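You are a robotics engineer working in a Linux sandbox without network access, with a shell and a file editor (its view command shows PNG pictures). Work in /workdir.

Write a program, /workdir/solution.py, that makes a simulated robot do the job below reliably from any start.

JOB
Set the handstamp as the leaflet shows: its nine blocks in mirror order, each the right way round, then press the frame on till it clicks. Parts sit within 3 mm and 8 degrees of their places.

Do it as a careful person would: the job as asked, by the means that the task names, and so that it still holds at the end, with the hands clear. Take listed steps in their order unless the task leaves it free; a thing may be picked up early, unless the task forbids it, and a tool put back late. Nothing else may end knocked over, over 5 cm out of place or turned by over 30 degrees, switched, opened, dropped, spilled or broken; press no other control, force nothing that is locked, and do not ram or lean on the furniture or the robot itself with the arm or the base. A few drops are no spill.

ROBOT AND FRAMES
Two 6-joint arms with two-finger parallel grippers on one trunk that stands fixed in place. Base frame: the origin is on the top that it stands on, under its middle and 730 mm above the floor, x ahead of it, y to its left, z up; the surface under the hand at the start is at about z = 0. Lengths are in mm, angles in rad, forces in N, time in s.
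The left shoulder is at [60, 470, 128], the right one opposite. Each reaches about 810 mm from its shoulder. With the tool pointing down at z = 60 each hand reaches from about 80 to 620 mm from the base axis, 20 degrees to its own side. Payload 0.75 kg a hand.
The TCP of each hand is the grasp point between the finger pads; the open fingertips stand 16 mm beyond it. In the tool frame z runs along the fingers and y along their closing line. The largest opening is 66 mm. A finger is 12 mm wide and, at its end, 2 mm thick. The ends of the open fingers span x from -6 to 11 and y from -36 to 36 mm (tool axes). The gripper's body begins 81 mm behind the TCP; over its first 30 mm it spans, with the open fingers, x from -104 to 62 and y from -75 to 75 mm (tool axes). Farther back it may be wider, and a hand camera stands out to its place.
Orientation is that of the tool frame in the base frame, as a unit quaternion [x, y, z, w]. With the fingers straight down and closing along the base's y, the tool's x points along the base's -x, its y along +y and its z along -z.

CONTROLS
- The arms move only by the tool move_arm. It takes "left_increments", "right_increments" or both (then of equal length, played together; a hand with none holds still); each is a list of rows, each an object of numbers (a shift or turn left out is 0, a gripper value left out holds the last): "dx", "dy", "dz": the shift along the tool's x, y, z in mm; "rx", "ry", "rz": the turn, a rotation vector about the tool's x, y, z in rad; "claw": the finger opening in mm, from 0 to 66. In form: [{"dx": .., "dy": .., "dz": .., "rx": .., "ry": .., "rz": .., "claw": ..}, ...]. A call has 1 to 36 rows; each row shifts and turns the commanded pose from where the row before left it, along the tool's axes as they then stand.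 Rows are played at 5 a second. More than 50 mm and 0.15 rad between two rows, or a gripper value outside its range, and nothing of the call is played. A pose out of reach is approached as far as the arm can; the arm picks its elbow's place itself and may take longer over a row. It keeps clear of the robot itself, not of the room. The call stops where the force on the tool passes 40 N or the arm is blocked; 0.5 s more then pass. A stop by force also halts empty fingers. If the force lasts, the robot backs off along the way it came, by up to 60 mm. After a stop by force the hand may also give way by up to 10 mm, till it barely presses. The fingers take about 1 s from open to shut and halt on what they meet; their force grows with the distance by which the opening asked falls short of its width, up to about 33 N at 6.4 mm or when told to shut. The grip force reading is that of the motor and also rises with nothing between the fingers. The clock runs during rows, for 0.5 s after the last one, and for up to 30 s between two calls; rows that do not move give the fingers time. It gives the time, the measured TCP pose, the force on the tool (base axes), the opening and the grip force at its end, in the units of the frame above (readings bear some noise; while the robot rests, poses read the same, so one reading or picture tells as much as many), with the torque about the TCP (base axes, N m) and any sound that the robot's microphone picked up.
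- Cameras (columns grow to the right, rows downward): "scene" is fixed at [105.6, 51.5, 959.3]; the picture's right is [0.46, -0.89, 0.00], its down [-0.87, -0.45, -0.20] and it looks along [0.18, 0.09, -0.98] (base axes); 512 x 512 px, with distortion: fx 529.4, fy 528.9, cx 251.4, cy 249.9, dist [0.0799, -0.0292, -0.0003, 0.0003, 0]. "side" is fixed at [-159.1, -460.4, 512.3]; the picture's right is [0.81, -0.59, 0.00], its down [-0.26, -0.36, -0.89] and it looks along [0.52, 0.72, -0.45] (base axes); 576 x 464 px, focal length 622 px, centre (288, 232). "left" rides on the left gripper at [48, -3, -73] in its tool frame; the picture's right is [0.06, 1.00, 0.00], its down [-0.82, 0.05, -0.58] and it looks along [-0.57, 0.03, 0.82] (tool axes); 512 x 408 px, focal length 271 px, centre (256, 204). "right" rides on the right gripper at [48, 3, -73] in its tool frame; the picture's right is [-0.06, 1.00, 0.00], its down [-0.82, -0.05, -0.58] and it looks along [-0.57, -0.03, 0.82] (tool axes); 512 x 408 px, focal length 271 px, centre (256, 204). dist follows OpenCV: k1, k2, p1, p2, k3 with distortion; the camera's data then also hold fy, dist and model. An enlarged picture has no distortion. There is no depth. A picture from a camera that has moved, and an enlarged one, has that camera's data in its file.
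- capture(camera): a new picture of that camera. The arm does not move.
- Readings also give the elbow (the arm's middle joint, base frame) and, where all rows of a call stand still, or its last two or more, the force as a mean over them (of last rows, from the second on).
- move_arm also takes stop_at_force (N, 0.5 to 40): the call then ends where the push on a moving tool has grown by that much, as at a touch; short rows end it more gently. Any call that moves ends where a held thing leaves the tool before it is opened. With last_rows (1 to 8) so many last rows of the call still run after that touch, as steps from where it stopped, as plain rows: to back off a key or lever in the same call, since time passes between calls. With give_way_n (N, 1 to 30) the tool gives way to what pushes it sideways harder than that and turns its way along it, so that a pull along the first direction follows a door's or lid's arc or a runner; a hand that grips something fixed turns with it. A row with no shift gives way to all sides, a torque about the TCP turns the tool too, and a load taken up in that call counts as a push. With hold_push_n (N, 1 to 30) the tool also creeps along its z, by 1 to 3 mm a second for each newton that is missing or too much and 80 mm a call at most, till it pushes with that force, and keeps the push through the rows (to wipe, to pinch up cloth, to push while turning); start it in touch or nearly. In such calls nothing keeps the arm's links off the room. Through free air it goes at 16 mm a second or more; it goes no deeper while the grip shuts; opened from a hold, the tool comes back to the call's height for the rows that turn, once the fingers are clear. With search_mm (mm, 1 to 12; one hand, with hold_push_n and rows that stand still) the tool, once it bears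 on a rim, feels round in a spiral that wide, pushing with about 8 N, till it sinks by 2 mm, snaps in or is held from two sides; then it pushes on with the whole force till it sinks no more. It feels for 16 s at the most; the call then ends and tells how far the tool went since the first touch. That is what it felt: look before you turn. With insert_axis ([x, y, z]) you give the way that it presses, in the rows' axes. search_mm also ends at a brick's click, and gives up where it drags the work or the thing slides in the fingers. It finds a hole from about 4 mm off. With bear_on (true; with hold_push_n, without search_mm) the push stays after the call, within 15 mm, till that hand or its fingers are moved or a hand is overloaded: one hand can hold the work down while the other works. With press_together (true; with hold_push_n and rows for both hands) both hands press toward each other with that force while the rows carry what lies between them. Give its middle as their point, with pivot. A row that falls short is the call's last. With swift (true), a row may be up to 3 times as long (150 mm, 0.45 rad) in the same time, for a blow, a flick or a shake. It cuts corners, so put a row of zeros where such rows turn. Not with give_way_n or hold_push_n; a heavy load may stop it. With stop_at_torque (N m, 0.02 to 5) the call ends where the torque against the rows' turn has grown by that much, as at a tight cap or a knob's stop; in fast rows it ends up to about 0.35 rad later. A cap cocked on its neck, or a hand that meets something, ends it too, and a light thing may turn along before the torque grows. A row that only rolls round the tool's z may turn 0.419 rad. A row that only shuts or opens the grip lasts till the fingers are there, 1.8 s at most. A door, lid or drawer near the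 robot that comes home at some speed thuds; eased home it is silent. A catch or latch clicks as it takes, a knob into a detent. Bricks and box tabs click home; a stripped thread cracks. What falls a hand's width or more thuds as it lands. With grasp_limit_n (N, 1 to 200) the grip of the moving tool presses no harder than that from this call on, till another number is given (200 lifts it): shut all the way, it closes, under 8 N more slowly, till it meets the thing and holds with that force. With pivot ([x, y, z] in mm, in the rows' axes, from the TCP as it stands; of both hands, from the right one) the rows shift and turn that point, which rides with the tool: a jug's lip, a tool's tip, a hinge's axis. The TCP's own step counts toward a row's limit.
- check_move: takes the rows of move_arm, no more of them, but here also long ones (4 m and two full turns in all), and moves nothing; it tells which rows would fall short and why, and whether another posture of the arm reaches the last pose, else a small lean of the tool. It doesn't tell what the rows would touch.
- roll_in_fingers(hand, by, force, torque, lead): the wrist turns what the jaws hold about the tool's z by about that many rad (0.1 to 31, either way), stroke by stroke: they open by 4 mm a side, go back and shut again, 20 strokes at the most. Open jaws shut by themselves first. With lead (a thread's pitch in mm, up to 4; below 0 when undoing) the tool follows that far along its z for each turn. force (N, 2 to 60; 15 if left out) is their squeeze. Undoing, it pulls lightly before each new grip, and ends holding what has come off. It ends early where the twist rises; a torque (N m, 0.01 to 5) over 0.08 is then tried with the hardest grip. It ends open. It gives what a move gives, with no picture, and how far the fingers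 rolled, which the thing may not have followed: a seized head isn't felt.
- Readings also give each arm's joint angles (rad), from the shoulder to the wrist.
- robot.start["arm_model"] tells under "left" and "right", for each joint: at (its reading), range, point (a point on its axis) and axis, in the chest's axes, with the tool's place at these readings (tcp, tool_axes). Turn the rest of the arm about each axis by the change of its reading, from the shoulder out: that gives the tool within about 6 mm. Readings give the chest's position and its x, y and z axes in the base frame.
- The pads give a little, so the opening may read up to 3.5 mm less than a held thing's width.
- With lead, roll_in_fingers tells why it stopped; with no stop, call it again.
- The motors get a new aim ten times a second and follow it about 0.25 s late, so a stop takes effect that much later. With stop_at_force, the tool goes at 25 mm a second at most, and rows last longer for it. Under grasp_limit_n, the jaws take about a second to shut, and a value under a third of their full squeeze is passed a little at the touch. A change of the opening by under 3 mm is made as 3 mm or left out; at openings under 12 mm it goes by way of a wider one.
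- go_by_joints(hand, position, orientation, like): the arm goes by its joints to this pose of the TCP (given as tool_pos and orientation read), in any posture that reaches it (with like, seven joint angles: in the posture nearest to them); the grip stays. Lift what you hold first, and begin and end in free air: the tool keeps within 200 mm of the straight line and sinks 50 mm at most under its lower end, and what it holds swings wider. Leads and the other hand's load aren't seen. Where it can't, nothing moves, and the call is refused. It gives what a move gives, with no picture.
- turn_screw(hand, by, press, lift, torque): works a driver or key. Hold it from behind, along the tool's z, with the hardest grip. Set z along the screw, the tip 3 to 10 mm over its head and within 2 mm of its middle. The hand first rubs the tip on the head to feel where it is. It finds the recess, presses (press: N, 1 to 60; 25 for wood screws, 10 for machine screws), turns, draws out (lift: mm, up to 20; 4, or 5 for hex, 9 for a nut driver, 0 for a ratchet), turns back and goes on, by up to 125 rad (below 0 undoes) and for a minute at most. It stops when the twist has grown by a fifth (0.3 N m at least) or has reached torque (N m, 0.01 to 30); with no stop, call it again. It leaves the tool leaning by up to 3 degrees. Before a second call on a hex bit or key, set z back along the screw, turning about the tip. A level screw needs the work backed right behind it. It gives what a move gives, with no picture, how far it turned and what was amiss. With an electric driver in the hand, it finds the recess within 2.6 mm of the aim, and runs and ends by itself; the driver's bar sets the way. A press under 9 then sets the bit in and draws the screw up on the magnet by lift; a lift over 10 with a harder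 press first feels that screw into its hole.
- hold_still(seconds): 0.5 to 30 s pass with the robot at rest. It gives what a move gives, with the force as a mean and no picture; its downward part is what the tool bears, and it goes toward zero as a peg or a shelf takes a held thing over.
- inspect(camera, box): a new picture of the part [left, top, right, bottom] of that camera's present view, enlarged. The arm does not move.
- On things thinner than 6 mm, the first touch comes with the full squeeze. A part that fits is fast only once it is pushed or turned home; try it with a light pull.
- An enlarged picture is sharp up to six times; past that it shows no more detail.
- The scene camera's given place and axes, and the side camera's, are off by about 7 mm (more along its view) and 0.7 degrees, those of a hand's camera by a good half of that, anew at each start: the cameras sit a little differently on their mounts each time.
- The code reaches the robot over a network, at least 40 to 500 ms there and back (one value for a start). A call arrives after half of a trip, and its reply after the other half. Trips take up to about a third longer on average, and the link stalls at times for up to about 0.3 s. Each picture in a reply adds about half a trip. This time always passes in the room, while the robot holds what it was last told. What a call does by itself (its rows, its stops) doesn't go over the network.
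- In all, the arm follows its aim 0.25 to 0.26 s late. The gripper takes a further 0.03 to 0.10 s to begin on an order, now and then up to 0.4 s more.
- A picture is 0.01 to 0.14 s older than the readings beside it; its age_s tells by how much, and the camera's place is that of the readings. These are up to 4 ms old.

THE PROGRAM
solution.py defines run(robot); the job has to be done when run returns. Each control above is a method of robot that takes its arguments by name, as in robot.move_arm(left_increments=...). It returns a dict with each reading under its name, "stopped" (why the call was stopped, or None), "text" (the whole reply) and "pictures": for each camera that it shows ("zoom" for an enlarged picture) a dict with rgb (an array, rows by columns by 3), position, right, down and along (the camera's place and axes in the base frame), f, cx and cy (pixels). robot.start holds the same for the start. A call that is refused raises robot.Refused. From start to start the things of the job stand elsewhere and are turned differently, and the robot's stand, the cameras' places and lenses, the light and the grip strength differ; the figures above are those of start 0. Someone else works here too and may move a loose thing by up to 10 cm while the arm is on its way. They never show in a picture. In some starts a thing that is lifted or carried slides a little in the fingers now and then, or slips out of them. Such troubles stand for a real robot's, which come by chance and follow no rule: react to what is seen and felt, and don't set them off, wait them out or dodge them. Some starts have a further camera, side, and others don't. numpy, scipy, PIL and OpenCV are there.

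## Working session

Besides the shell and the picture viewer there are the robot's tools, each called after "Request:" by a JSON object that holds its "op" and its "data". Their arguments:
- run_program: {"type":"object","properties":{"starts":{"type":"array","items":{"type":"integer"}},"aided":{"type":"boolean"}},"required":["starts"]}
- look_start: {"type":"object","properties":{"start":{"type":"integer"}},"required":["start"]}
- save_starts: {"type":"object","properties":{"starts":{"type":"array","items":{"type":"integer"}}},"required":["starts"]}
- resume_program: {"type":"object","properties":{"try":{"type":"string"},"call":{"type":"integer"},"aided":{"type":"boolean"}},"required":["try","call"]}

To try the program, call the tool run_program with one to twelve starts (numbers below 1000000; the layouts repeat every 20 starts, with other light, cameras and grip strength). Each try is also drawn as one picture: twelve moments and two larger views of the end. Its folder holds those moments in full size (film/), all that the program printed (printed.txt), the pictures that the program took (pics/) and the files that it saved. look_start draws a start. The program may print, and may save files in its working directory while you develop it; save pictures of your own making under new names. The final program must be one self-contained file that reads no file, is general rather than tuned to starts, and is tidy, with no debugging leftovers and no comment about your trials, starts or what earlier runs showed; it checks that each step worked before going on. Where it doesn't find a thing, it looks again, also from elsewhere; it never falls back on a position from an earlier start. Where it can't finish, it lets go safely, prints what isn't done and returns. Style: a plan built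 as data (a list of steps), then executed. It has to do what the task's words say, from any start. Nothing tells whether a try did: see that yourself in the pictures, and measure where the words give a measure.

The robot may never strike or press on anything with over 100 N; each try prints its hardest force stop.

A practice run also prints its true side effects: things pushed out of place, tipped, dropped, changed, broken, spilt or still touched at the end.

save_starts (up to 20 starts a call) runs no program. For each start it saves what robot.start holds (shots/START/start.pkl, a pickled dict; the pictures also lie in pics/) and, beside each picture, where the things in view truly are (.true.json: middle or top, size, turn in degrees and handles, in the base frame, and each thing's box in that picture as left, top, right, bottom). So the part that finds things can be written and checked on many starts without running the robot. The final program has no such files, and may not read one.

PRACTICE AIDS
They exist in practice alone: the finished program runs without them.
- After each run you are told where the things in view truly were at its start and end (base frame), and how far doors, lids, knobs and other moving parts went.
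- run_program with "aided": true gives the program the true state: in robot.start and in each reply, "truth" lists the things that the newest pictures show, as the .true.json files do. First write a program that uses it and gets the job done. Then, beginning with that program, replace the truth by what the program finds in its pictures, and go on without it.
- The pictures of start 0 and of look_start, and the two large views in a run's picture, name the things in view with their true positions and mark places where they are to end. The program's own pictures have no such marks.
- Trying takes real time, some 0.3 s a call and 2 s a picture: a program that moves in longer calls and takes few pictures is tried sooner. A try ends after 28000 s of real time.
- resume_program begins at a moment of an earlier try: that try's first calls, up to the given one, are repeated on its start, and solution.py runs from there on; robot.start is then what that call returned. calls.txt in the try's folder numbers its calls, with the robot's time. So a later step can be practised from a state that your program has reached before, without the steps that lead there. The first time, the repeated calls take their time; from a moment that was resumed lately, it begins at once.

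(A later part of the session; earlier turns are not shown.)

Request:
{"op": "run_program", "data": {"starts": [100,105,107,112,116,103], "aided": true}}

```text
start 100: the program ran to its end; ended at 722 s after 529 calls; force stops 0; side effects: none; picture: runs/030_start100/film.png
truly, at the start (base frame, mm): letter m block middle [384.0, 278.0, 23.0], turned 3.0 degrees; letter i block middle [321.0, -3.0, 23.0], turned -73.0 degrees; letter n block middle [274.0, -56.0, 23.0], turned -176.0 degrees; letter t block middle [255.0, 295.0, 23.0], turned -99.0 degrees; figure four block middle [320.0, -115.0, 23.0], turned -79.0 degrees; figure seven block middle [255.0, 240.0, 23.0], turned -84.0 degrees; figure two block middle [334.0, 323.0, 23.0], turned 41.0 degrees; figure three block middle [331.0, 243.0, 23.0], turned -54.0 degrees; figure eight block middle [255.0, -115.0, 23.0], turned -87.0 degrees; retaining frame middle [420.0, 35.0, 15.0], turned -114.0 degrees; type holder middle [270.0, 90.0, 40.0], turned -90.0 degrees; letter k block middle [320.0, -170.0, 23.0], turned -96.0 degrees; figure six block middle [255.0, -170.0, 23.0], turned -83.0 degrees; type board middle [330.0, 90.0, 27.0], turned -90.0 degrees; letter a block middle [255.0, 350.0, 23.0], turned -76.0 degrees; handstamp leaflet middle [614.0, 106.0, 133.0], turned -93.0 degrees
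truly, at the end (base frame, mm): letter m block middle [269.0, 26.0, 64.0], turned -90.0 degrees; letter i block middle [269.0, 41.0, 64.0], turned 90.0 degrees; letter n block middle [270.0, 56.0, 64.0], turned 90.0 degrees; letter t block middle [385.0, 283.0, 16.0], turned 131.0 degrees; figure four block middle [320.0, -115.0, 23.0], turned -79.0 degrees; figure seven block middle [255.0, 240.0, 23.0], turned -84.0 degrees; figure two block middle [334.0, 323.0, 23.0], turned 41.0 degrees; figure three block middle [331.0, 243.0, 23.0], turned -54.0 degrees; figure eight block middle [255.0, -115.0, 23.0], turned -87.0 degrees; retaining frame middle [420.0, 35.0, 15.0], turned -114.0 degrees; letter a block middle [255.0, 350.0, 23.0], turned -76.0 degrees; letter k block middle [320.0, -170.0, 23.0], turned -96.0 degrees; figure six block middle [255.0, -170.0, 23.0], turned -83.0 degrees; type holder middle [270.0, 90.0, 40.0], turned -90.0 degrees; type board middle [330.0, 90.0, 27.0], turned -90.0 degrees
set block M: test drop
set block I: test drop
set block N: test drop
set block T: test drop
set block T: the fingers do not get down beside the part
set block T: the part is not where it was
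set block T: the part is not where it was
set block T: the part is not where it was
Not done: set block T; set block 4; end

start 105: the program ran to its end; ended at 741 s after 528 calls; force stops 0; side effects: none; picture: runs/030_start105/film.png
truly, at the start (base frame, mm): letter m block middle [304.0, 256.0, 23.0], turned 26.0 degrees; letter i block middle [270.0, -110.0, 23.0], turned -178.0 degrees; letter n block middle [224.0, -129.0, 23.0], turned 125.0 degrees; letter t block middle [211.0, 258.0, 23.0], turned -32.0 degrees; figure four block middle [298.0, -168.0, 23.0], turned 55.0 degrees; figure seven block middle [221.0, 187.0, 23.0], turned -57.0 degrees; figure two block middle [294.0, 318.0, 23.0], turned -151.0 degrees; figure three block middle [278.0, 92.0, 23.0], turned 171.0 degrees; figure eight block middle [245.0, -183.0, 23.0], turned 31.0 degrees; retaining frame middle [328.0, -42.0, 15.0], turned 89.0 degrees; type holder middle [220.0, 40.0, 40.0], turned -90.0 degrees; type board middle [280.0, 40.0, 27.0], turned -90.0 degrees; handstamp leaflet middle [530.0, -32.0, 133.0], turned -88.0 degrees; letter k block middle [270.0, -220.0, 23.0], turned -96.0 degrees; letter a block middle [205.0, 300.0, 23.0], turned -76.0 degrees; figure six block middle [205.0, -220.0, 23.0], turned -83.0 degrees
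truly, at the end (base frame, mm): letter m block middle [219.0, -25.0, 64.0], turned -90.0 degrees; letter i block middle [219.0, -9.0, 64.0], turned -90.0 degrees; letter n block middle [220.0, 6.0, 64.0], turned 90.0 degrees; letter t block middle [257.0, 230.0, 16.0], turned -151.0 degrees; figure four block middle [298.0, -168.0, 23.0], turned 55.0 degrees; figure seven block middle [221.0, 187.0, 23.0], turned -57.0 degrees; figure two block middle [294.0, 318.0, 23.0], turned -151.0 degrees; figure three block middle [278.0, 92.0, 23.0], turned 171.0 degrees; figure eight block middle [245.0, -183.0, 23.0], turned 31.0 degrees; retaining frame middle [328.0, -42.0, 15.0], turned 89.0 degrees; letter a block middle [205.0, 300.0, 23.0], turned -76.0 degrees; letter k block middle [270.0, -220.0, 23.0], turned -96.0 degrees; figure six block middle [205.0, -220.0, 23.0], turned -83.0 degrees
set block M: test drop
set block I: test drop
set block N: test drop
set block T: test drop
set block T: the part is not where it was
set block T: the part is not where it was
set block T: the part is not where it was
set block T: the part is not where it was
Not done: set block T; set block 4; end

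start 107: the program ran to its end; ended at 490 s after 313 calls; force stops 0; side effects: none; picture: runs/030_start107/film.png
truly, at the start (base frame, mm): letter m block middle [304.0, 173.0, 23.0], turned 109.0 degrees; letter i block middle [270.0, -160.0, 23.0], turned -178.0 degrees; letter n block middle [205.0, -160.0, 23.0], turned -102.0 degrees; letter t block middle [205.0, 195.0, 23.0], turned -99.0 degrees; figure four block middle [270.0, -215.0, 23.0], turned -79.0 degrees; figure seven block middle [233.0, 142.0, 23.0], turned -1.0 degrees; figure two block middle [257.0, 341.0, 23.0], turned -55.0 degrees; figure three block middle [271.0, 125.0, 23.0], turned -8.0 degrees; figure eight block middle [234.0, -224.0, 23.0], turned -61.0 degrees; retaining frame middle [336.0, -19.0, 15.0], turned -45.0 degrees; type holder middle [220.0, -10.0, 40.0], turned -90.0 degrees; letter k block middle [270.0, -270.0, 23.0], turned -96.0 degrees; type board middle [280.0, -10.0, 27.0], turned -90.0 degrees; figure six block middle [205.0, -270.0, 23.0], turned -83.0 degrees; letter a block middle [205.0, 250.0, 23.0], turned -76.0 degrees; handstamp leaflet middle [554.0, 80.0, 133.0], turned -93.0 degrees
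truly, at the end (base frame, mm): letter m block middle [220.0, -75.0, 64.0], turned -90.0 degrees; letter i block middle [340.0, -212.0, 16.0], turned -27.0 degrees; letter n block middle [205.0, -160.0, 23.0], turned -102.0 degrees; letter t block middle [205.0, 195.0, 23.0], turned -99.0 degrees; figure four block middle [270.0, -215.0, 23.0], turned -79.0 degrees; figure seven block middle [233.0, 142.0, 23.0], turned -1.0 degrees; figure two block middle [257.0, 341.0, 23.0], turned -55.0 degrees; figure three block middle [271.0, 125.0, 23.0], turned -8.0 degrees; figure eight block middle [234.0, -224.0, 23.0], turned -61.0 degrees; retaining frame middle [336.0, -19.0, 15.0], turned -45.0 degrees; letter k block middle [270.0, -270.0, 23.0], turned -96.0 degrees; figure six block middle [205.0, -270.0, 23.0], turned -83.0 degrees; letter a block middle [205.0, 250.0, 23.0], turned -76.0 degrees; tasting tray middle [295.0, 835.0, 14.0], turned -90.0 degrees
set block M: test drop
set block I: test drop
set block I: the fingers do not get down beside the part
set block I: the part is not where it was
set block I: the part is not where it was
set block I: the part is not where it was
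Not done: set block I; set block N; set block T; set block 4; end

start 112: the program ran to its end; ended at 674 s after 463 calls; force stops 0; side effects: none; picture: runs/030_start112/film.png
truly, at the start (base frame, mm): letter m block middle [352.0, 128.0, 23.0], turned 51.0 degrees; letter i block middle [274.0, -191.0, 23.0], turned 50.0 degrees; letter n block middle [196.0, -214.0, 23.0], turned 73.0 degrees; letter t block middle [236.0, 159.0, 23.0], turned 106.0 degrees; figure four block middle [270.0, -265.0, 23.0], turned -79.0 degrees; figure seven block middle [219.0, 108.0, 23.0], turned -31.0 degrees; figure two block middle [274.0, 255.0, 23.0], turned 107.0 degrees; figure three block middle [285.0, 99.0, 23.0], turned 87.0 degrees; figure eight block middle [247.0, -231.0, 23.0], turned 88.0 degrees; retaining frame middle [309.0, -25.0, 15.0], turned 105.0 degrees; letter k block middle [270.0, -320.0, 23.0], turned -96.0 degrees; handstamp leaflet middle [563.0, -119.0, 133.0], turned -92.0 degrees; type holder middle [220.0, -60.0, 40.0], turned -90.0 degrees; type board middle [280.0, -60.0, 27.0], turned -90.0 degrees; letter a block middle [205.0, 200.0, 23.0], turned -76.0 degrees; figure six block middle [205.0, -320.0, 23.0], turned -83.0 degrees
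truly, at the end (base frame, mm): letter m block middle [219.0, -124.0, 64.0], turned -91.0 degrees; letter i block middle [220.0, -108.0, 64.0], turned 90.0 degrees; letter n block middle [219.0, -83.0, 67.0], turned 134.0 degrees; letter t block middle [236.0, 159.0, 23.0], turned 106.0 degrees; figure four block middle [270.0, -265.0, 23.0], turned -79.0 degrees; figure seven block middle [219.0, 108.0, 23.0], turned -31.0 degrees; figure two block middle [274.0, 255.0, 23.0], turned 107.0 degrees; figure three block middle [285.0, 99.0, 23.0], turned 87.0 degrees; figure eight block middle [247.0, -231.0, 23.0], turned 88.0 degrees; retaining frame middle [309.0, -25.0, 15.0], turned 105.0 degrees; letter k block middle [270.0, -320.0, 23.0], turned -96.0 degrees; figure six block middle [205.0, -320.0, 23.0], turned -83.0 degrees; letter a block middle [205.0, 200.0, 23.0], turned -76.0 degrees; tasting tray middle [295.0, 785.0, 14.0], turned -90.0 degrees
set block M: test drop
set block I: test drop
set block N: test drop
set block N: the part is not where it was
set block N: the part is not where it was
set block N: the part is not where it was
set block N: the part is not where it was
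Not done: set block N; set block T; set block 4; end

start 116: the program ran to its end; ended at 235 s after 169 calls; force stops 0; side effects: none; picture: runs/030_start116/film.png
truly, at the start (base frame, mm): letter m block middle [373.0, 186.0, 23.0], turned 129.0 degrees; letter i block middle [317.0, -102.0, 23.0], turned 122.0 degrees; letter n block middle [255.0, -160.0, 23.0], turned -102.0 degrees; letter t block middle [255.0, 195.0, 23.0], turned -99.0 degrees; figure four block middle [340.0, -219.0, 23.0], turned 140.0 degrees; figure seven block middle [255.0, 140.0, 23.0], turned -84.0 degrees; figure two block middle [292.0, 238.0, 23.0], turned -135.0 degrees; figure three block middle [347.0, 32.0, 23.0], turned 46.0 degrees; figure eight block middle [263.0, -191.0, 23.0], turned 16.0 degrees; retaining frame middle [409.0, -68.0, 15.0], turned 85.0 degrees; type holder middle [270.0, -10.0, 40.0], turned -90.0 degrees; letter k block middle [320.0, -270.0, 23.0], turned -96.0 degrees; figure six block middle [255.0, -270.0, 23.0], turned -83.0 degrees; type board middle [330.0, -10.0, 27.0], turned -90.0 degrees; letter a block middle [255.0, 250.0, 23.0], turned -76.0 degrees; handstamp leaflet middle [615.0, -66.0, 133.0], turned -89.0 degrees
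truly, at the end (base frame, mm): letter m block middle [286.0, -53.0, 67.0], turned -166.0 degrees; letter i block middle [317.0, -102.0, 23.0], turned 123.0 degrees; letter n block middle [255.0, -160.0, 23.0], turned -102.0 degrees; letter t block middle [255.0, 195.0, 23.0], turned -99.0 degrees; figure four block middle [340.0, -219.0, 23.0], turned 140.0 degrees; figure seven block middle [255.0, 140.0, 23.0], turned -84.0 degrees; figure two block middle [292.0, 238.0, 23.0], turned -135.0 degrees; figure three block middle [347.0, 32.0, 23.0], turned 46.0 degrees; figure eight block middle [263.0, -191.0, 23.0], turned 16.0 degrees; retaining frame middle [409.0, -68.0, 15.0], turned 85.0 degrees; letter k block middle [320.0, -270.0, 23.0], turned -96.0 degrees; figure six block middle [255.0, -270.0, 23.0], turned -83.0 degrees; letter a block middle [255.0, 250.0, 23.0], turned -76.0 degrees; tasting tray middle [345.0, 835.0, 14.0], turned -90.0 degrees
set block M: test drop
set block M: the fallen block is out of reach
set block M: the fallen block is out of reach
set block M: the fallen block is out of reach
set block M: the fallen block is out of reach
Not done: set block M; set block I; set block N; set block T; set block 4; end

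start 103: the program ran to its end; ended at 451 s after 332 calls; force stops 0; side effects: none; picture: runs/030_start103/film.png
truly, at the start (base frame, mm): letter m block middle [299.0, 168.0, 23.0], turned -3.0 degrees; letter i block middle [270.0, -160.0, 23.0], turned -178.0 degrees; letter n block middle [209.0, -184.0, 23.0], turned 138.0 degrees; letter t block middle [221.0, 188.0, 23.0], turned -104.0 degrees; figure four block middle [270.0, -215.0, 23.0], turned -79.0 degrees; figure seven block middle [205.0, 140.0, 23.0], turned -84.0 degrees; figure two block middle [280.0, 266.0, 23.0], turned -67.0 degrees; figure three block middle [302.0, 70.0, 23.0], turned -51.0 degrees; figure eight block middle [228.0, -240.0, 23.0], turned -133.0 degrees; retaining frame middle [344.0, -84.0, 15.0], turned -101.0 degrees; letter k block middle [270.0, -270.0, 23.0], turned -96.0 degrees; type holder middle [220.0, -10.0, 40.0], turned -90.0 degrees; figure six block middle [205.0, -270.0, 23.0], turned -83.0 degrees; type board middle [280.0, -10.0, 27.0], turned -90.0 degrees; letter a block middle [205.0, 250.0, 23.0], turned -76.0 degrees; handstamp leaflet middle [560.0, 5.0, 133.0], turned -87.0 degrees
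truly, at the end (base frame, mm): letter m block middle [220.0, -75.0, 64.0], turned -90.0 degrees; letter i block middle [296.0, -114.0, 16.0], turned 31.0 degrees; letter n block middle [209.0, -184.0, 23.0], turned 139.0 degrees; letter t block middle [221.0, 188.0, 23.0], turned -104.0 degrees; figure four block middle [270.0, -215.0, 23.0], turned -79.0 degrees; figure seven block middle [205.0, 140.0, 23.0], turned -84.0 degrees; figure two block middle [280.0, 266.0, 23.0], turned -67.0 degrees; figure three block middle [302.0, 68.0, 23.0], turned -53.0 degrees; figure eight block middle [228.0, -240.0, 23.0], turned -133.0 degrees; retaining frame middle [344.0, -84.0, 15.0], turned -101.0 degrees; letter k block middle [270.0, -270.0, 23.0], turned -96.0 degrees; figure six block middle [205.0, -270.0, 23.0], turned -83.0 degrees; letter a block middle [205.0, 250.0, 23.0], turned -76.0 degrees
set block M: test drop
set block I: test drop
set block I: the part is not where it was
set block I: the fingers do not get down beside the part
set block I: the part is not where it was
set block I: the part is not where it was
Not done: set block I; set block N; set block T; set block 4; end
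```

```bash
cd /workdir && f(){ echo == $1; awk "/DROP $2/{f=1} f" runs/030_start$1/log.txt | grep -v "prepare\|true_arms\|take_stock\|let_go\|set_block\|> find_f\|> stand" | grep -v "$4" | cut -c1-150 | head -$3; }; f 100 T 55 "TRUTH\|approach"; f 105 T 14 xx; f 107 I 50 "TRUTH\|approach"; f 112 N 12 xx; f 116 M 5 xx; f 103 I 32 approach
```

```text
== 100
 644.3 c433 DROP T 0.02
 644.3 c433 SETBACK seat_block test drop 
 651.2 c450   plan_block T left [12.  0.  0.] True clear 24.6 
 651.2 c450 > pick l T 22.8 20
 657.8 c452   sight_block T l 25 d [ -5.75   1.37 -18.35  -3.17] tip [  6.94  -6.21 126.76   1.81   0.66   2.94] ht_block:0.31/0.53/51
 661.0 c454   sight_block T l 10 d [-1.96 -5.13 -3.04  3.9 ] tip [-1.49  7.48 43.8   0.52 -3.35 -3.63] ht_block:0.31/0.55/47
 664.9 c457   sight_block T l 8 d [ 0.74  0.03 -0.   -3.4 ] tip [ 0.2   0.2  28.8  -1.65  0.6   3.37] ht_block:0.30/0.69/52
 667.8 c458   sink 17.8 [399.92 310.55  23.89] F [-4.6, 3.1, 23.4] 
 667.8 c458 SETBACK pick the fingers do not get down beside the part 
 674.4 c475   plan_block T left [12.  0. 90.] False clear 17.7 
 674.4 c475   free_spot T [240.04 -50.   -89.63] 
 674.4 c475 > pick l T 20.0 20
 681.8 c477 SETBACK sight_block block T is not seen clearly ht_block:0.17/0.36/26
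 683.5 c479 SETBACK sight_block block T is not seen clearly ht_block:0.16/0.31/23
 685.5 c482 SETBACK sight_block block T is not where it was 
 685.5 c482 SETBACK pick the part is not where it was 
 690.1 c498   plan_block T left [12.  0. 90.] False clear 17.7 
 690.1 c498   free_spot T [240.04 -50.   -89.63] 
 690.1 c498 > pick l T 20.0 20
 697.5 c500 SETBACK sight_block block T is not seen clearly ht_block:0.18/0.29/27
 699.2 c502 SETBACK sight_block block T is not seen clearly ht_block:0.17/0.33/26
 701.2 c505 SETBACK sight_block block T is not seen clearly ht_block:0.15/0.29/23
 701.2 c505 SETBACK pick the part is not where it was 
 705.8 c521   plan_block T left [12.  0. 90.] False clear 17.7 
 705.8 c521   free_spot T [240.04 -50.   -89.63] 
 705.8 c521 > pick l T 20.0 20
 713.3 c523 SETBACK sight_block block T is not seen clearly ht_block:0.14/0.26/20
 715.0 c526 SETBACK sight_block block T is not where it was 
 717.1 c528 SETBACK sight_block block T is not seen clearly ht_block:0.16/0.26/25
 717.1 c528 SETBACK pick the part is not where it was 
 721.6 c529 END real 668
== 105
 634.2 c418 DROP T 0.38
 634.2 c418 SETBACK seat_block test drop 
 640.5 c435   plan_block T left [12.  0.  0.] True clear 21.4 
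 640.5 c435 > pick l T 22.8 20
 652.8 c439 SETBACK sight_block block T is not where it was 
 654.6 c442 SETBACK sight_block block T is not where it was 
 656.5 c445 SETBACK sight_block block T is not where it was 
 656.5 c445 SETBACK pick the part is not where it was 
 665.7 c462   plan_block T left [12.  0.  0.] True clear 21.4 
 665.7 c462 > pick l T 22.8 20
 678.0 c466 SETBACK sight_block block T is not where it was 
 679.8 c469 SETBACK sight_block block T is not where it was 
 681.6 c472 SETBACK sight_block block T is not where it was 
 681.6 c472 SETBACK pick the part is not where it was 
== 107
 378.2 c205 DROP I 0.24
 378.2 c205 SETBACK seat_block test drop 
 386.7 c222   plan_block I right [12.  0.  0.] True clear 20.6 
 386.7 c222 > pick r I 22.8 20
 399.6 c225 SETBACK sight_block block I is not where it was 
 402.2 c228 SETBACK sight_block block I is not where it was 
 404.9 c230   sight_block I r 25 d [  5.66   0.59 -13.87   1.  ] tip [-35.04   2.54 119.83  -1.23  -2.    -1.13] ht_block:0.32/0.45/58
 408.5 c232   sight_block I r 10 d [ 2.8  -0.02 -3.74  0.04] tip [-1.48  0.31 47.63 -1.16 -1.58 -0.26] ht_block:0.35/0.56/63
 413.0 c235   sight_block I r 8 d [ 0.19 -0.26  0.57  0.74] tip [ 1.42 -0.1  30.1  -0.28  0.91 -1.03] ht_block:0.36/0.60/64
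 416.3 c236   sink 17.6 [ 334.47 -204.84   25.68] F [-2.4, -1.9, 18.7] 
 416.3 c236 SETBACK pick the fingers do not get down beside the part 
 425.3 c253   plan_block I right [12.  0. 90.] False clear 21.8 
 425.3 c253   free_spot I [299.82 -40.31 -89.92] 
 425.3 c253 > pick r I 20.0 20
 436.9 c256 SETBACK sight_block block I is not where it was 
 439.5 c259 SETBACK sight_block block I is not where it was 
 442.1 c262 SETBACK sight_block block I is not where it was 
 442.1 c262 SETBACK pick the part is not where it was 
 446.6 c278   plan_block I right [12.  0. 90.] False clear 21.8 
 446.6 c278   free_spot I [299.82 -40.31 -89.92] 
 446.6 c278 > pick r I 20.0 20
 458.2 c281 SETBACK sight_block block I is not where it was 
 460.8 c284 SETBACK sight_block block I is not where it was 
 463.4 c287 SETBACK sight_block block I is not where it was 
 463.4 c287 SETBACK pick the part is not where it was 
 468.0 c303   plan_block I right [12.  0. 90.] False clear 21.8 
 468.0 c303   free_spot I [299.82 -40.31 -89.92] 
 468.0 c303 > pick r I 20.0 20
 479.8 c306 SETBACK sight_block block I is not where it was 
 482.3 c309 SETBACK sight_block block I is not where it was 
 484.8 c312 SETBACK sight_block block I is not where it was 
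 484.8 c312 SETBACK pick the part is not where it was 
 489.4 c313 END real 425
== 112
 579.0 c361 DROP N 1.0
 579.0 c361 SETBACK seat_block test drop 
 585.3 c384   find_fallen [226.3  -69.84  60.     0.     0.   154.5 ] 
 585.3 c384   plan_fallen right [ -2.5   0.    3.5   0.    0.  -90. ] 
 585.3 c384   free_spot a fallen block [ 340.4  -208.5   -90.14] 
 585.3 c384 > pick r a fallen block 34 20
 600.9 c386   sight_fallen r 25 d [-14.33  21.86   2.69   0.06   0.01  23.04] tip [   4.38  -24.34   56.53    0.34   -0.13 -112.89] t_fallen:0.63/0.00
 600.9 c386 SETBACK pick the part is not where it was 
 606.1 c408   find_fallen [226.3  -69.84  60.     0.     0.   154.49] 
 606.1 c408   plan_fallen right [ -2.5   0.    3.5   0.    0.  -90. ] 
 606.1 c408   free_spot a fallen block [ 340.4  -208.5   -90.14] 
 606.1 c408 > pick r a fallen block 34 20
== 116
 175.8 c91 DROP M 0.4
 175.8 c91 SETBACK seat_block test drop 
 178.3 c92 TRUTH M [ 286.  -53.   67. -166.   90.]
 183.9 c112   find_fallen [294.72 -49.49  10.     0.     0.    20.39] 
 183.9 c112 SETBACK plan_fallen the fallen block is out of reach 
== 103
 351.0 c222 DROP I 0.04
 351.0 c222 SETBACK seat_block test drop 
 359.4 c239   plan_block I right [12.  0.  0.] True clear 7.0 
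 359.4 c239 > pick r I 22.8 20
 367.8 c242 SETBACK sight_block block I is not where it was 
 369.9 c245 SETBACK sight_block block I is not where it was 
 371.9 c247 SETBACK sight_block block I is not seen clearly ht_block:0.30/0.39/51
 371.9 c247 SETBACK pick the part is not where it was 
 376.5 c263   plan_block I right [12.  0.  0.] True clear 7.0 
 376.5 c263 > pick r I 22.8 20
 385.0 c266 SETBACK sight_block block I is not where it was 
 387.0 c269 SETBACK sight_block block I is not where it was 
 388.9 c271   sight_block I r 25 d [ -0.18  -0.16 -13.62   1.  ] tip [-29.96   2.4  119.66  -0.83  -2.55  -1.12] ht_block:0.35/0.45/60
 392.2 c273   sight_block I r 10 d [ 4.26 -5.91 -3.12  2.08] tip [-1.39  3.61 45.15  0.25 -0.73 -2.15] ht_block:0.41/0.55/68
 396.2 c276   sight_block I r 8 d [ 0.19 -1.21 -2.15 -2.95] tip [-2.52 -0.89 30.65  0.87 -3.12  2.92] ht_block:0.42/0.61/76
 400.2 c279   sight_block I r 8 d [ 0.25  0.83 -0.22  1.09] tip [ 0.3  -0.03 30.77 -0.98  0.15 -1.09] ht_block:0.43/0.55/75
 403.2 c280 TRUTH I [ 296. -114.   16.   54.   90.]
 403.2 c280   sink 18.7 [ 271.52 -117.21   25.43] F [-2.4, -4.0, 20.4] 
 403.2 c280 SETBACK pick the fingers do not get down beside the part 
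 406.6 c281 TRUTH I [ 296. -114.   16.   31.   90.]
 410.9 c297   plan_block I right [12.  0. 90.] False clear 12.4 
 410.9 c297   free_spot I [294.04  -1.96 -89.66] 
 410.9 c297 > pick r I 20.0 20
 420.5 c300 SETBACK sight_block block I is not where it was 
 422.5 c303 SETBACK sight_block block I is not where it was 
 424.6 c306 SETBACK sight_block block I is not where it was 
 424.6 c306 SETBACK pick the part is not where it was 
 430.6 c322   plan_block I right [12.  0. 90.] False clear 12.4 
 430.6 c322   free_spot I [294.04  -1.96 -89.66] 
 430.6 c322 > pick r I 20.0 20
 440.4 c325 SETBACK sight_block block I is not where it was 
 442.3 c328 SETBACK sight_block block I is not where it was 
```

```bash
cd /workdir && ls && wc -l src/*.py && cat build.py && cat drop.py
```

```text
an1.py
an2.py
an3.py
an4.py
an5.py
blind.py
blockfit.pkl
build.py
cal.py
cal_block.py
cal_finger.py
cal_holder.py
debug.py
dev.py
drop.py
e1.py
e2.py
e3.py
e4.py
e5.py
e6.py
e7.py
e8.py
e9.py
ed.py
el.npy
fitblock.py
fitframe.py
fitholder.py
hc
holderfit.pkl
hooks.py
kin.py
lib0.py
mont.py
pics
probe.py
runs
shots
solution.py
src
src_024
src_027
st.py
start0
t1.py
t_cue.py
t_el.py
t_fall.py
t_fd.py
t_fe.py
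t_ff.py
t_fg.py
t_fh.py
t_fi.py
t_find.py
t_fr.py
t_g.py
t_h.py
t_h2.py
t_hold.py
t_hold2.py
t_hold3.py
t_plan.py
t_right.py
t_roll.py
t_row.py
t_sb.py
t_scene.py
t_slide.py
t_x.py
v
vis0.py
x_rep.py
xs.py
  120 src/a_geom.py
  285 src/b_models.py
  196 src/c_fit.py
  266 src/d_arm.py
  231 src/e_find.py
  671 src/f_job.py
   35 src/g_plan.py
 1804 total
import glob,sys,pickle,zlib,base64,numpy as np
src="\n\n".join(open(f).read().strip("\n")+"\n" for f in sorted(glob.glob('/workdir/src/*.py')))
if 'final' not in sys.argv:
    hooks=open('/workdir/hooks.py').read()+"".join(open(f).read() for f in sys.argv[1:] if f.endswith('.py'))
    blob=''
    for a in sys.argv[1:]:
        if ':' in a:
            run,call=a.split(':');d=glob.glob(f'/workdir/runs/{run}*')[0]
            start=pickle.load(open(d+'/replies.pkl','rb'))[2]
            for p in start['pictures'].values(): p['rgb']=np.zeros_like(p['rgb'])
            blob=base64.b64encode(zlib.compress(pickle.dumps((start,pickle.load(open(d+'/state%04d.pkl'%int(call),'rb')),int(call))))).decode()
    src+="\nHOOKS = %r\nRESUME = %r\n"%(hooks,blob)+open('/workdir/debug.py').read()
compile(src,'solution.py','exec')
open('/workdir/solution.py','w').write(src)
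_bring = Job.bring; DROPPED = set()
def bring_drop(job, arm, place, *fitting):
    glyph = job.load
    if glyph in DROPPED or glyph not in "MINT4": return _bring(job, arm, place, *fitting)
    DROPPED.add(glyph)
    rng = np.random.default_rng(ord(glyph) + int(abs(job.bench.holder[1, 3]) * 10))
    job.lift(arm); here = arm.tool; goal = place(); t = 1.0 if glyph in "N" else rng.uniform(0.0, 0.5)
    mid = shift(*((goal - here)[:2, 3] * t)) @ here
    if reaches(arm, mid): arm.move(mid)
    if t < 1:
        for k in range(8):
            tilted = about(arm.tool[:3, 3], 0.6 * unit(np.r_[rng.normal(size=2), 0])) @ shift(z=-40) @ arm.tool
            if reaches(arm, tilted): arm.move(tilted); break
    else: arm.move(shift(z=-20) @ arm.tool, claw=19, pace=8)
    arm.grip(22); arm.grip(0); log("DROP", glyph, round(t, 2))
    raise Stopped("test drop")
Job.bring = bring_drop
PLAN[8:] = [("end", Job.survey)]
```

```bash
cd /workdir && cat src/a_geom.py src/b_models.py
```

```text
"""Sets the handstamp to print MINT 47238 and presses its retaining frame on.

The scene camera finds the parts roughly. Every grasp and every insertion is then steered
with the hand's own camera, by fitting edge models of the parts to its pictures.
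Lengths are in mm, poses are 4x4 matrices in the base frame.
"""
import collections
import contextlib
import copy
import functools
import itertools

import cv2
import numpy as np
from scipy.ndimage import gaussian_filter1d
from scipy.spatial.transform import Rotation


class Setback(Exception):
    """A step did not work out."""


class Stopped(Setback):
    """A move has met something, or what the hand held has left it."""


class Slid(Setback):
    """The part has moved in the fingers."""


# ---------------------------------------------------------------- poses


def rot(vector):
    return Rotation.from_rotvec(np.array(vector, float)).as_matrix()


def rotvec(matrix):
    return Rotation.from_matrix(matrix[:3, :3]).as_rotvec()


def pose(place=(0, 0, 0), turn=None):
    T = np.eye(4)
    T[:3, 3] = place
    if turn is not None:
        T[:3, :3] = turn
    return T


def shift(x=0.0, y=0.0, z=0.0):
    return pose((x, y, z))


def spin(yaw):
    return pose(turn=rot((0, 0, yaw)))


def inv(T):
    return pose(-T[:3, :3].T @ T[:3, 3], T[:3, :3].T)


def apply(T, points):
    return np.asarray(points, float) @ T[:3, :3].T + T[:3, 3]


def about(point, turn):
    """A turn about a point."""
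    return pose(point, rot(turn)) @ pose(np.negative(point))


def gap(T, goal):
    """The shift and the turn, in base axes, that bring a pose to the goal."""
    return np.r_[goal[:3, 3] - T[:3, 3], rotvec(goal[:3, :3] @ T[:3, :3].T)]


def yaw_of(T):
    return np.arctan2(T[1, 0], T[0, 0])


def lean_of(T):
    return np.arccos(T[2, 2].clip(-1, 1))


def levelled(T):
    return pose(T[:3, 3]) @ spin(yaw_of(T))


def at_height(T, z):
    return shift(z=z - T[2, 3]) @ T


def around(T, half, low=0.0, high=0.0):
    """The corners of a box about a pose."""
    return apply(T, grid((-half[0], half[0]), (-half[1], half[1]), (low, high)))


def wrap(angle):
    return (angle + np.pi) % (2 * np.pi) - np.pi


def unit(v):
    return v / (np.linalg.norm(v, axis=-1, keepdims=True) + 1e-12)


def norm(v):
    return float(np.linalg.norm(v))


def grid(*axes):
    """All combinations of the given values, one to a row."""
    return np.stack(np.meshgrid(*axes, indexing="ij"), -1).reshape(-1, len(axes)).astype(float)


def span(half, step):
    return np.arange(-half, half + step / 2, step)


UP = np.array([0.0, 0.0, 1.0])
DOWNWARD = pose(turn=np.diag([-1.0, 1.0, -1.0]))

# ---------------------------------------------------------------- models of the parts

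TEXT = "MINT47238"
BOARD, BOARD_Z = (360.0, 120.0), 10.0

# A block's origin is the middle of its sole; y points to the top of its glyph.
FOOT = (6.0, 9.5, 8.2)
STEM = (6.0, 7.42, 23.6)
STEM_ROUNDING = 0.47
GLYPH_TOP = 25.1
FALLEN_MIDDLE = 15.0    # the origin of one that lies on its side is on the ground, this far from its sole
STROKE = 0.84
W, H = 3.95, 5.63
LOOP = [(1.94, 0), (W, 1.76), (W, 3.87), (1.94, H), (-1.94, H), (-W, 3.87), (-W, 1.76), (-1.94, 0), (1.94, 0)]
GLYPHS = {
    "M": [[(-W, -H), (-W, H), (0, -0.75), (W, H), (W, -H)]],
    "I": [[(-2.5, H), (2.5, H)], [(0, H), (0, -H)], [(-2.5, -H), (2.5, -H)]],
    "N": [[(-W, H), (-W, -H), (W, H), (W, -H)]],
    "T": [[(-W, H), (W, H)], [(0, H), (0, -H)]],
    "4": [[(-1.98, -H), (-1.98, H), (W, -2.5), (-W, -2.5)]],
    "7": [[(W, H), (-W, H), (1.32, -H)]],
    "2": [[(W, 3.9), (1.97, H), (-1.97, H), (-W, 3.9), (-W, 1.8), (W, -H), (-W, -H)]],
    "3": [[(3.9, 4.2), (2.1, H), (-2, H), (-3.8, 3.95), (-3.8, 1.7), (-2.04, 0.1), (0.7, 0.15)],
          [(-2.04, 0.1), (-W, -1.66), (-W, -3.9), (-2, -H), (2.06, -H), (3.9, -4.2)]],
    "8": [LOOP, [(x, -y) for x, y in LOOP]],
    "K": [[(W, H), (W, -H)], [(-W, H), (3.85, -0.94)], [(1.37, 1.18), (-W, -H)]],
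    "A": [[(-W, -H), (0, H), (W, -H)], [(-2.57, -2.25), (2.57, -2.25)]],
    "6": [[(-2.3, H), (0.42, H), (W, 1.95), (W, -3.83), (1.96, -H), (-1.96, -H), (-W, -3.83),
           (-W, -0.92), (-1.91, 0.97), (W, 0.97)]],
}
SAME_BOTH_WAYS = "IN8"

# The holder's origin is the middle of its top face; x runs to the right as seen from its red mark.
HOLDER_Z = 60.0
HOLDER = (88.75, 18.0, 11.0)
POCKET = (6.5, 10.0, 8.0)
POCKET_X = {glyph: 63.75 - 15.0 * k - 7.5 * (k > 3) for k, glyph in enumerate(TEXT)}
ROW_TOP = GLYPH_TOP - POCKET[2]
PIN_X, PIN_RADIUS, PIN_TOP = 80.75, 3.0, 8.0
CRADLE = (95.5, 25.0)
CRADLE_TOP = -6.0
BOARD_ON_HOLDER = shift(0, 60, BOARD_Z - HOLDER_Z)

# The frame's origin is the middle of its underside.
FRAME = (88.75, 18.0, 8.5)
WINDOW = (71.25, 8.0)
FRAME_ROUNDING = 0.3
FRAME_REST = 2.0

# A finger in the tool's axes: its end, and how each face leans for a mm back from the end.
TIP_Z = 16.0
TIP_X = (-1.8, 7.85)
TIP_THICKNESS = 1.73
LEAN = {"far": 0.348, "near": 0.25, "inner": 0.094, "outer": 0.385}

# The colour that falls off from the inside of an edge to its outside; ANY takes every contrast.
ANY, RED, PALE, DARK = (0, 0, 0), (1, -2, 1), (0, 0, 1.7), (-0.6, -0.6, -0.6)
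EDGE = np.dtype([("at", float, 3), ("way", float, 3), ("a", float, 3), ("b", float, 3),
                 ("cue", float, 3), ("rounding", float), ("crease", float), ("weight", float)])


def edge_points(at, way, a, b, cue=ANY, rounding=0.0, crease=0.0, weight=1.0):
    """Points on an edge between faces with normals a and b.

    The edge counts as an outline, and with the share `crease` also where both faces show.
    """
    edges = np.zeros(len(at), EDGE)
    for name, value in zip(EDGE.names, (at, way, a, b, cue, rounding, crease, weight)):
        edges[name] = value
    return edges


def line(start, end, a, b, step=1.0, trim=1.0, **kind):
    start, end = np.array(start, float), np.array(end, float)
    length, way = norm(end - start), unit(end - start)
    along = np.linspace(trim, length - trim, max(2, round((length - 2 * trim) / step) + 1))
    return edge_points(start + along[:, None] * way, way, a, b, **kind)


def corners(half):
    x, y = half[:2]
    return [((x, y), (0, 1, 0)), ((-x, y), (-1, 0, 0)), ((-x, -y), (0, -1, 0)), ((x, -y), (1, 0, 0))]


def rim(half, z, facing, x=0.0, hollow=False, **kind):
    """The four level edges of a box, or of an opening, whose level face looks up (1) or down (-1)."""
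    c = corners(half)
    return np.concatenate([
        line((c[i][0][0] + x, c[i][0][1], z), (c[i - 3][0][0] + x, c[i - 3][0][1], z),
             np.multiply(c[i][1], -1 if hollow else 1), facing * UP, **kind) for i in range(4)])


def posts(half, z0, z1, **kind):
    c = corners(half)
    return np.concatenate([line((*c[i][0], z0), (*c[i][0], z1), c[i][1], c[i - 1][1], **kind)
                           for i in range(4)])


def box(low, high):
    """A convex solid: rows (normal, offset), with normal . point <= offset inside."""
    return np.c_[np.vstack([np.eye(3), -np.eye(3)]), np.r_[high, np.negative(low)]]


def slab(half, z0, z1, x=0.0, y=0.0):
    return box((x - half[0], y - half[1], z0), (x + half[0], y + half[1], z1))


def placed(T, solids, grow=0.0):
    out = []
    for solid in solids:
        normals = solid[:, :3] @ T[:3, :3].T
        out.append(np.c_[normals, solid[:, 3] + normals @ T[:3, 3] + grow])
    return out


def room_at(points, solids):
    """How far each point at least is from the solids."""
    return np.min([(points @ solid[:, :3].T - solid[:, 3]).max(1) for solid in solids], 0)


def hidden(eye, points, solids):
    """Which of the points lie behind or in one of the solids."""
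    out = np.zeros(len(points), bool)
    for solid in solids:
        rate = (points - eye) @ solid[:, :3].T
        t = (solid[:, 3] - solid[:, :3] @ eye) / np.where(abs(rate) < 1e-9, 1e-9, rate)
        enter = np.where(rate <= -1e-9, t, 0).max(1)
        out |= enter < np.where(rate > -1e-9, t, 1).min(1).clip(max=1)
    return out


def stroke_distance(glyph, xy):
    best = np.full(xy.shape[:-1], np.inf)
    for stroke in GLYPHS[glyph]:
        for p, q in zip(np.array(stroke[:-1], float), np.array(stroke[1:], float)):
            t = ((xy - p) @ (q - p) / ((q - p) @ (q - p))).clip(0, 1)
            best = np.minimum(best, np.linalg.norm(xy - p - t[..., None] * (q - p), axis=-1))
    return best


def glyph_edges(glyph):
    spine, out = [], []
    around = np.arange(10) * np.pi / 5 + 0.3
    for stroke in GLYPHS[glyph]:
        stroke = np.array(stroke, float)
        for p, q in zip(stroke[:-1], stroke[1:]):
            count = max(2, round(norm(q - p) / 0.8))
            for t, side in grid((np.arange(count) + 0.5) / count, (-1, 1)):
                spine.append(p + t * (q - p))
                out.append(side * unit(q - p)[::-1] * (-1, 1))
        for p in stroke:
            spine += [p] * len(around)
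            out += list(np.c_[np.cos(around), np.sin(around)])
    spine, out = np.array(spine), np.array(out)
    free = stroke_distance(glyph, spine + out * (STROKE + 0.7)) > STROKE + 0.68
    at, out = (spine + out * STROKE)[free], np.pad(out[free], ((0, 0), (0, 1)))
    return np.concatenate([
        edge_points(np.c_[at, np.full(len(at), z)], np.cross(UP, out), out, facing * UP, cue=RED, weight=0.6)
        for z, facing in ((GLYPH_TOP, 1), (STEM[2], -1))])


class Model:
    """Edges to look for, the solids that hide them, and the point that the fit turns about."""

    def __init__(self, edges, solids=(), middle=(0, 0, 0), blend=0.0):
        self.edges, self.solids = np.concatenate(edges), list(solids)
        self.middle, self.blend = np.array(middle, float), blend

    def moved(self, T):
        edges = self.edges.copy()
        edges["at"] = apply(T, edges["at"])
        for name in ("way", "a", "b"):
            edges[name] = edges[name] @ T[:3, :3].T
        return Model([edges], placed(T, self.solids), apply(T, self.middle))


BLOCK_SOLIDS = [slab(FOOT, 0, FOOT[2]), slab(STEM, 0, STEM[2])]
HOLDER_SOLIDS = [slab(CRADLE, -HOLDER_Z, CRADLE_TOP), slab(HOLDER, -HOLDER[2], 0)]
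PIN_SOLIDS = [slab((PIN_RADIUS + 0.5,) * 2, 0, PIN_TOP + 0.5, x) for x in (-PIN_X, PIN_X)]
ROW_SOLIDS = [slab(STEM, 0, STEM[2] - POCKET[2], x) for x in POCKET_X.values()]


def stem_edges(cue):
    return [rim(STEM, STEM[2], 1, cue=cue, rounding=STEM_ROUNDING),
            posts(STEM, FOOT[2], STEM[2], cue=cue, rounding=STEM_ROUNDING)]


def block_model(glyph):
    foot = [rim(FOOT, 0, -1, cue=PALE), rim(FOOT, FOOT[2], 1, cue=PALE), posts(FOOT, 0, FOOT[2], cue=PALE)]
    return Model([*foot, *stem_edges(PALE), glyph_edges(glyph)], BLOCK_SOLIDS, (0, 0, 15))


def fallen_models(cue):
    """A block on its wide side and one on its narrow side, each with its head toward x."""
    foot = [rim(FOOT, 0, -1, cue=cue, rounding=0.9), rim(FOOT, FOOT[2], 1), posts(FOOT, 0, FOOT[2], cue=cue)]
    block = Model(foot + stem_edges(cue), BLOCK_SOLIDS, (0, 0, FALLEN_MIDDLE))
    block.edges["crease"] = 0.7
    for yaw, tilt in ((0, 0), (np.pi / 2, np.arctan2(FOOT[1] - STEM[1], STEM[2] - FOOT[2]))):
        T = pose(turn=rot((0, np.pi / 2 + tilt, 0))) @ spin(yaw) @ shift(z=-FALLEN_MIDDLE)
        yield block.moved(shift(z=-around(T, FOOT, 0, FOOT[2])[:, 2].min()) @ T)


def glyph_model(glyph):
    return Model([glyph_edges(glyph)], BLOCK_SOLIDS, (0, 0, GLYPH_TOP))


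def row_edges(glyphs):
    """The tops of these blocks as they stand in the holder."""
    edges = []
    for glyph in glyphs:
        edges += [glyph_edges(glyph), rim(STEM, STEM[2], 1, cue=PALE, rounding=STEM_ROUNDING)]
        for part in edges[-2:]:
            part["at"] += (POCKET_X[glyph], 0, -POCKET[2])
    return edges


def row_model():
    return Model(row_edges(TEXT), ROW_SOLIDS, (0, 0, ROW_TOP))


def holder_model(filled=(), cue=ANY, pockets=True, sides=False, glyphs=()):
    """The holder with blocks in the filled pockets: its top's outline, and whichever other edges are asked for."""
    edges = [rim(HOLDER, 0, 1, step=1.5, cue=cue, crease=0.3), *row_edges(glyphs)]
    edges += [rim(POCKET, 0, 1, x, hollow=True, crease=0.4)
              for glyph, x in POCKET_X.items() if pockets and glyph not in filled]
    edges += [line((-55, y, -HOLDER[2]), (55, y, -HOLDER[2]), (0, np.sign(y), 0), -UP, step=3.0, cue=cue)
              for y in (HOLDER[1], -HOLDER[1]) if pockets or sides]
    row = [slab(STEM, 0, STEM[2] - POCKET[2], POCKET_X[glyph]) if glyph in glyphs else
           slab(np.add(STEM, 1), 0, ROW_TOP + 1, POCKET_X[glyph]) for glyph in filled]
    return Model(edges, PIN_SOLIDS + row, blend=0.2 * pockets)


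FRAME_SOLIDS = [
    *(slab((FRAME[0] - 1, (FRAME[1] - WINDOW[1]) / 2), 0, FRAME[2], y=s * (FRAME[1] + WINDOW[1]) / 2) for s in (1, -1)),
    *(slab(((FRAME[0] - WINDOW[0]) / 2, FRAME[1] - 1), 0, FRAME[2], x=s * (FRAME[0] + WINDOW[0]) / 2) for s in (1, -1))]


def frame_model():
    edges = []
    for z, facing in ((0, -1), (FRAME[2], 1)):
        edges += [rim(FRAME, z, facing, step=1.5, trim=4.0, rounding=FRAME_ROUNDING, crease=0.4),
                  rim(WINDOW, z, facing, hollow=True, step=1.5, rounding=FRAME_ROUNDING, crease=0.4)]
    return Model(edges, FRAME_SOLIDS, (0, 0, FRAME[2] / 2))


def finger_solids(opening):
    def face(normal, point):
        normal = unit(np.array(normal, float))
        return np.r_[normal, normal @ point]

    solids = []
    for side in (1, -1):
        y = side * opening / 2
        solids.append(np.array([
            face((0, 0, 1), (0, 0, TIP_Z)), face((0, 0, -1), (0, 0, -60)),
            face((-1, 0, LEAN["far"]), (TIP_X[0], 0, TIP_Z)), face((1, 0, LEAN["near"]), (TIP_X[1], 0, TIP_Z)),
            face((0, -side, -LEAN["inner"]), (0, y, TIP_Z)),
            face((0, side, LEAN["outer"]), (0, y + side * TIP_THICKNESS, TIP_Z))]))
    return solids


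def hand_points(opening):
    """Points on the outside of the fingers, the camera and the gripper's body."""
    back, across, side, outer = grid(np.arange(0, 64, 3), np.linspace(0, 1, 5), (-1, 1), (0, 1)).T
    x = (1 - across) * (TIP_X[0] - LEAN["far"] * back) + across * (TIP_X[1] + LEAN["near"] * back)
    y = side * (opening / 2 + np.where(outer, TIP_THICKNESS + LEAN["outer"] * back, LEAN["inner"] * back))
    body = grid(np.linspace(-104, 62, 15), np.linspace(-75, 75, 13), (-81, -111))
    camera = grid((32, 48, 64), (-18, 0, 18), (-66,))
    return np.vstack([np.c_[x, y, TIP_Z - back], camera, body])


def finger_model(opening):
    edges = []
    for side in (1, -1):
        y = side * opening / 2
        far, near = np.array([TIP_X[0], y, TIP_Z]), np.array([TIP_X[1], y, TIP_Z])
        outer, inward = near + (0, side * TIP_THICKNESS, 0), (0, -side, 0)
        edges += [
            line(far, near, inward, UP, step=0.5, cue=DARK),
            line(far, far + 22 * np.array([-LEAN["far"], side * LEAN["inner"], -1]),
                 inward, (-1, 0, LEAN["far"]), cue=DARK),
            line(outer, outer + 18 * np.array([LEAN["near"], side * LEAN["outer"], -1]),
                 (1, 0, LEAN["near"]), (0, side, LEAN["outer"]), cue=DARK)]
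    return Model(edges, middle=(0, 0, TIP_Z))
```

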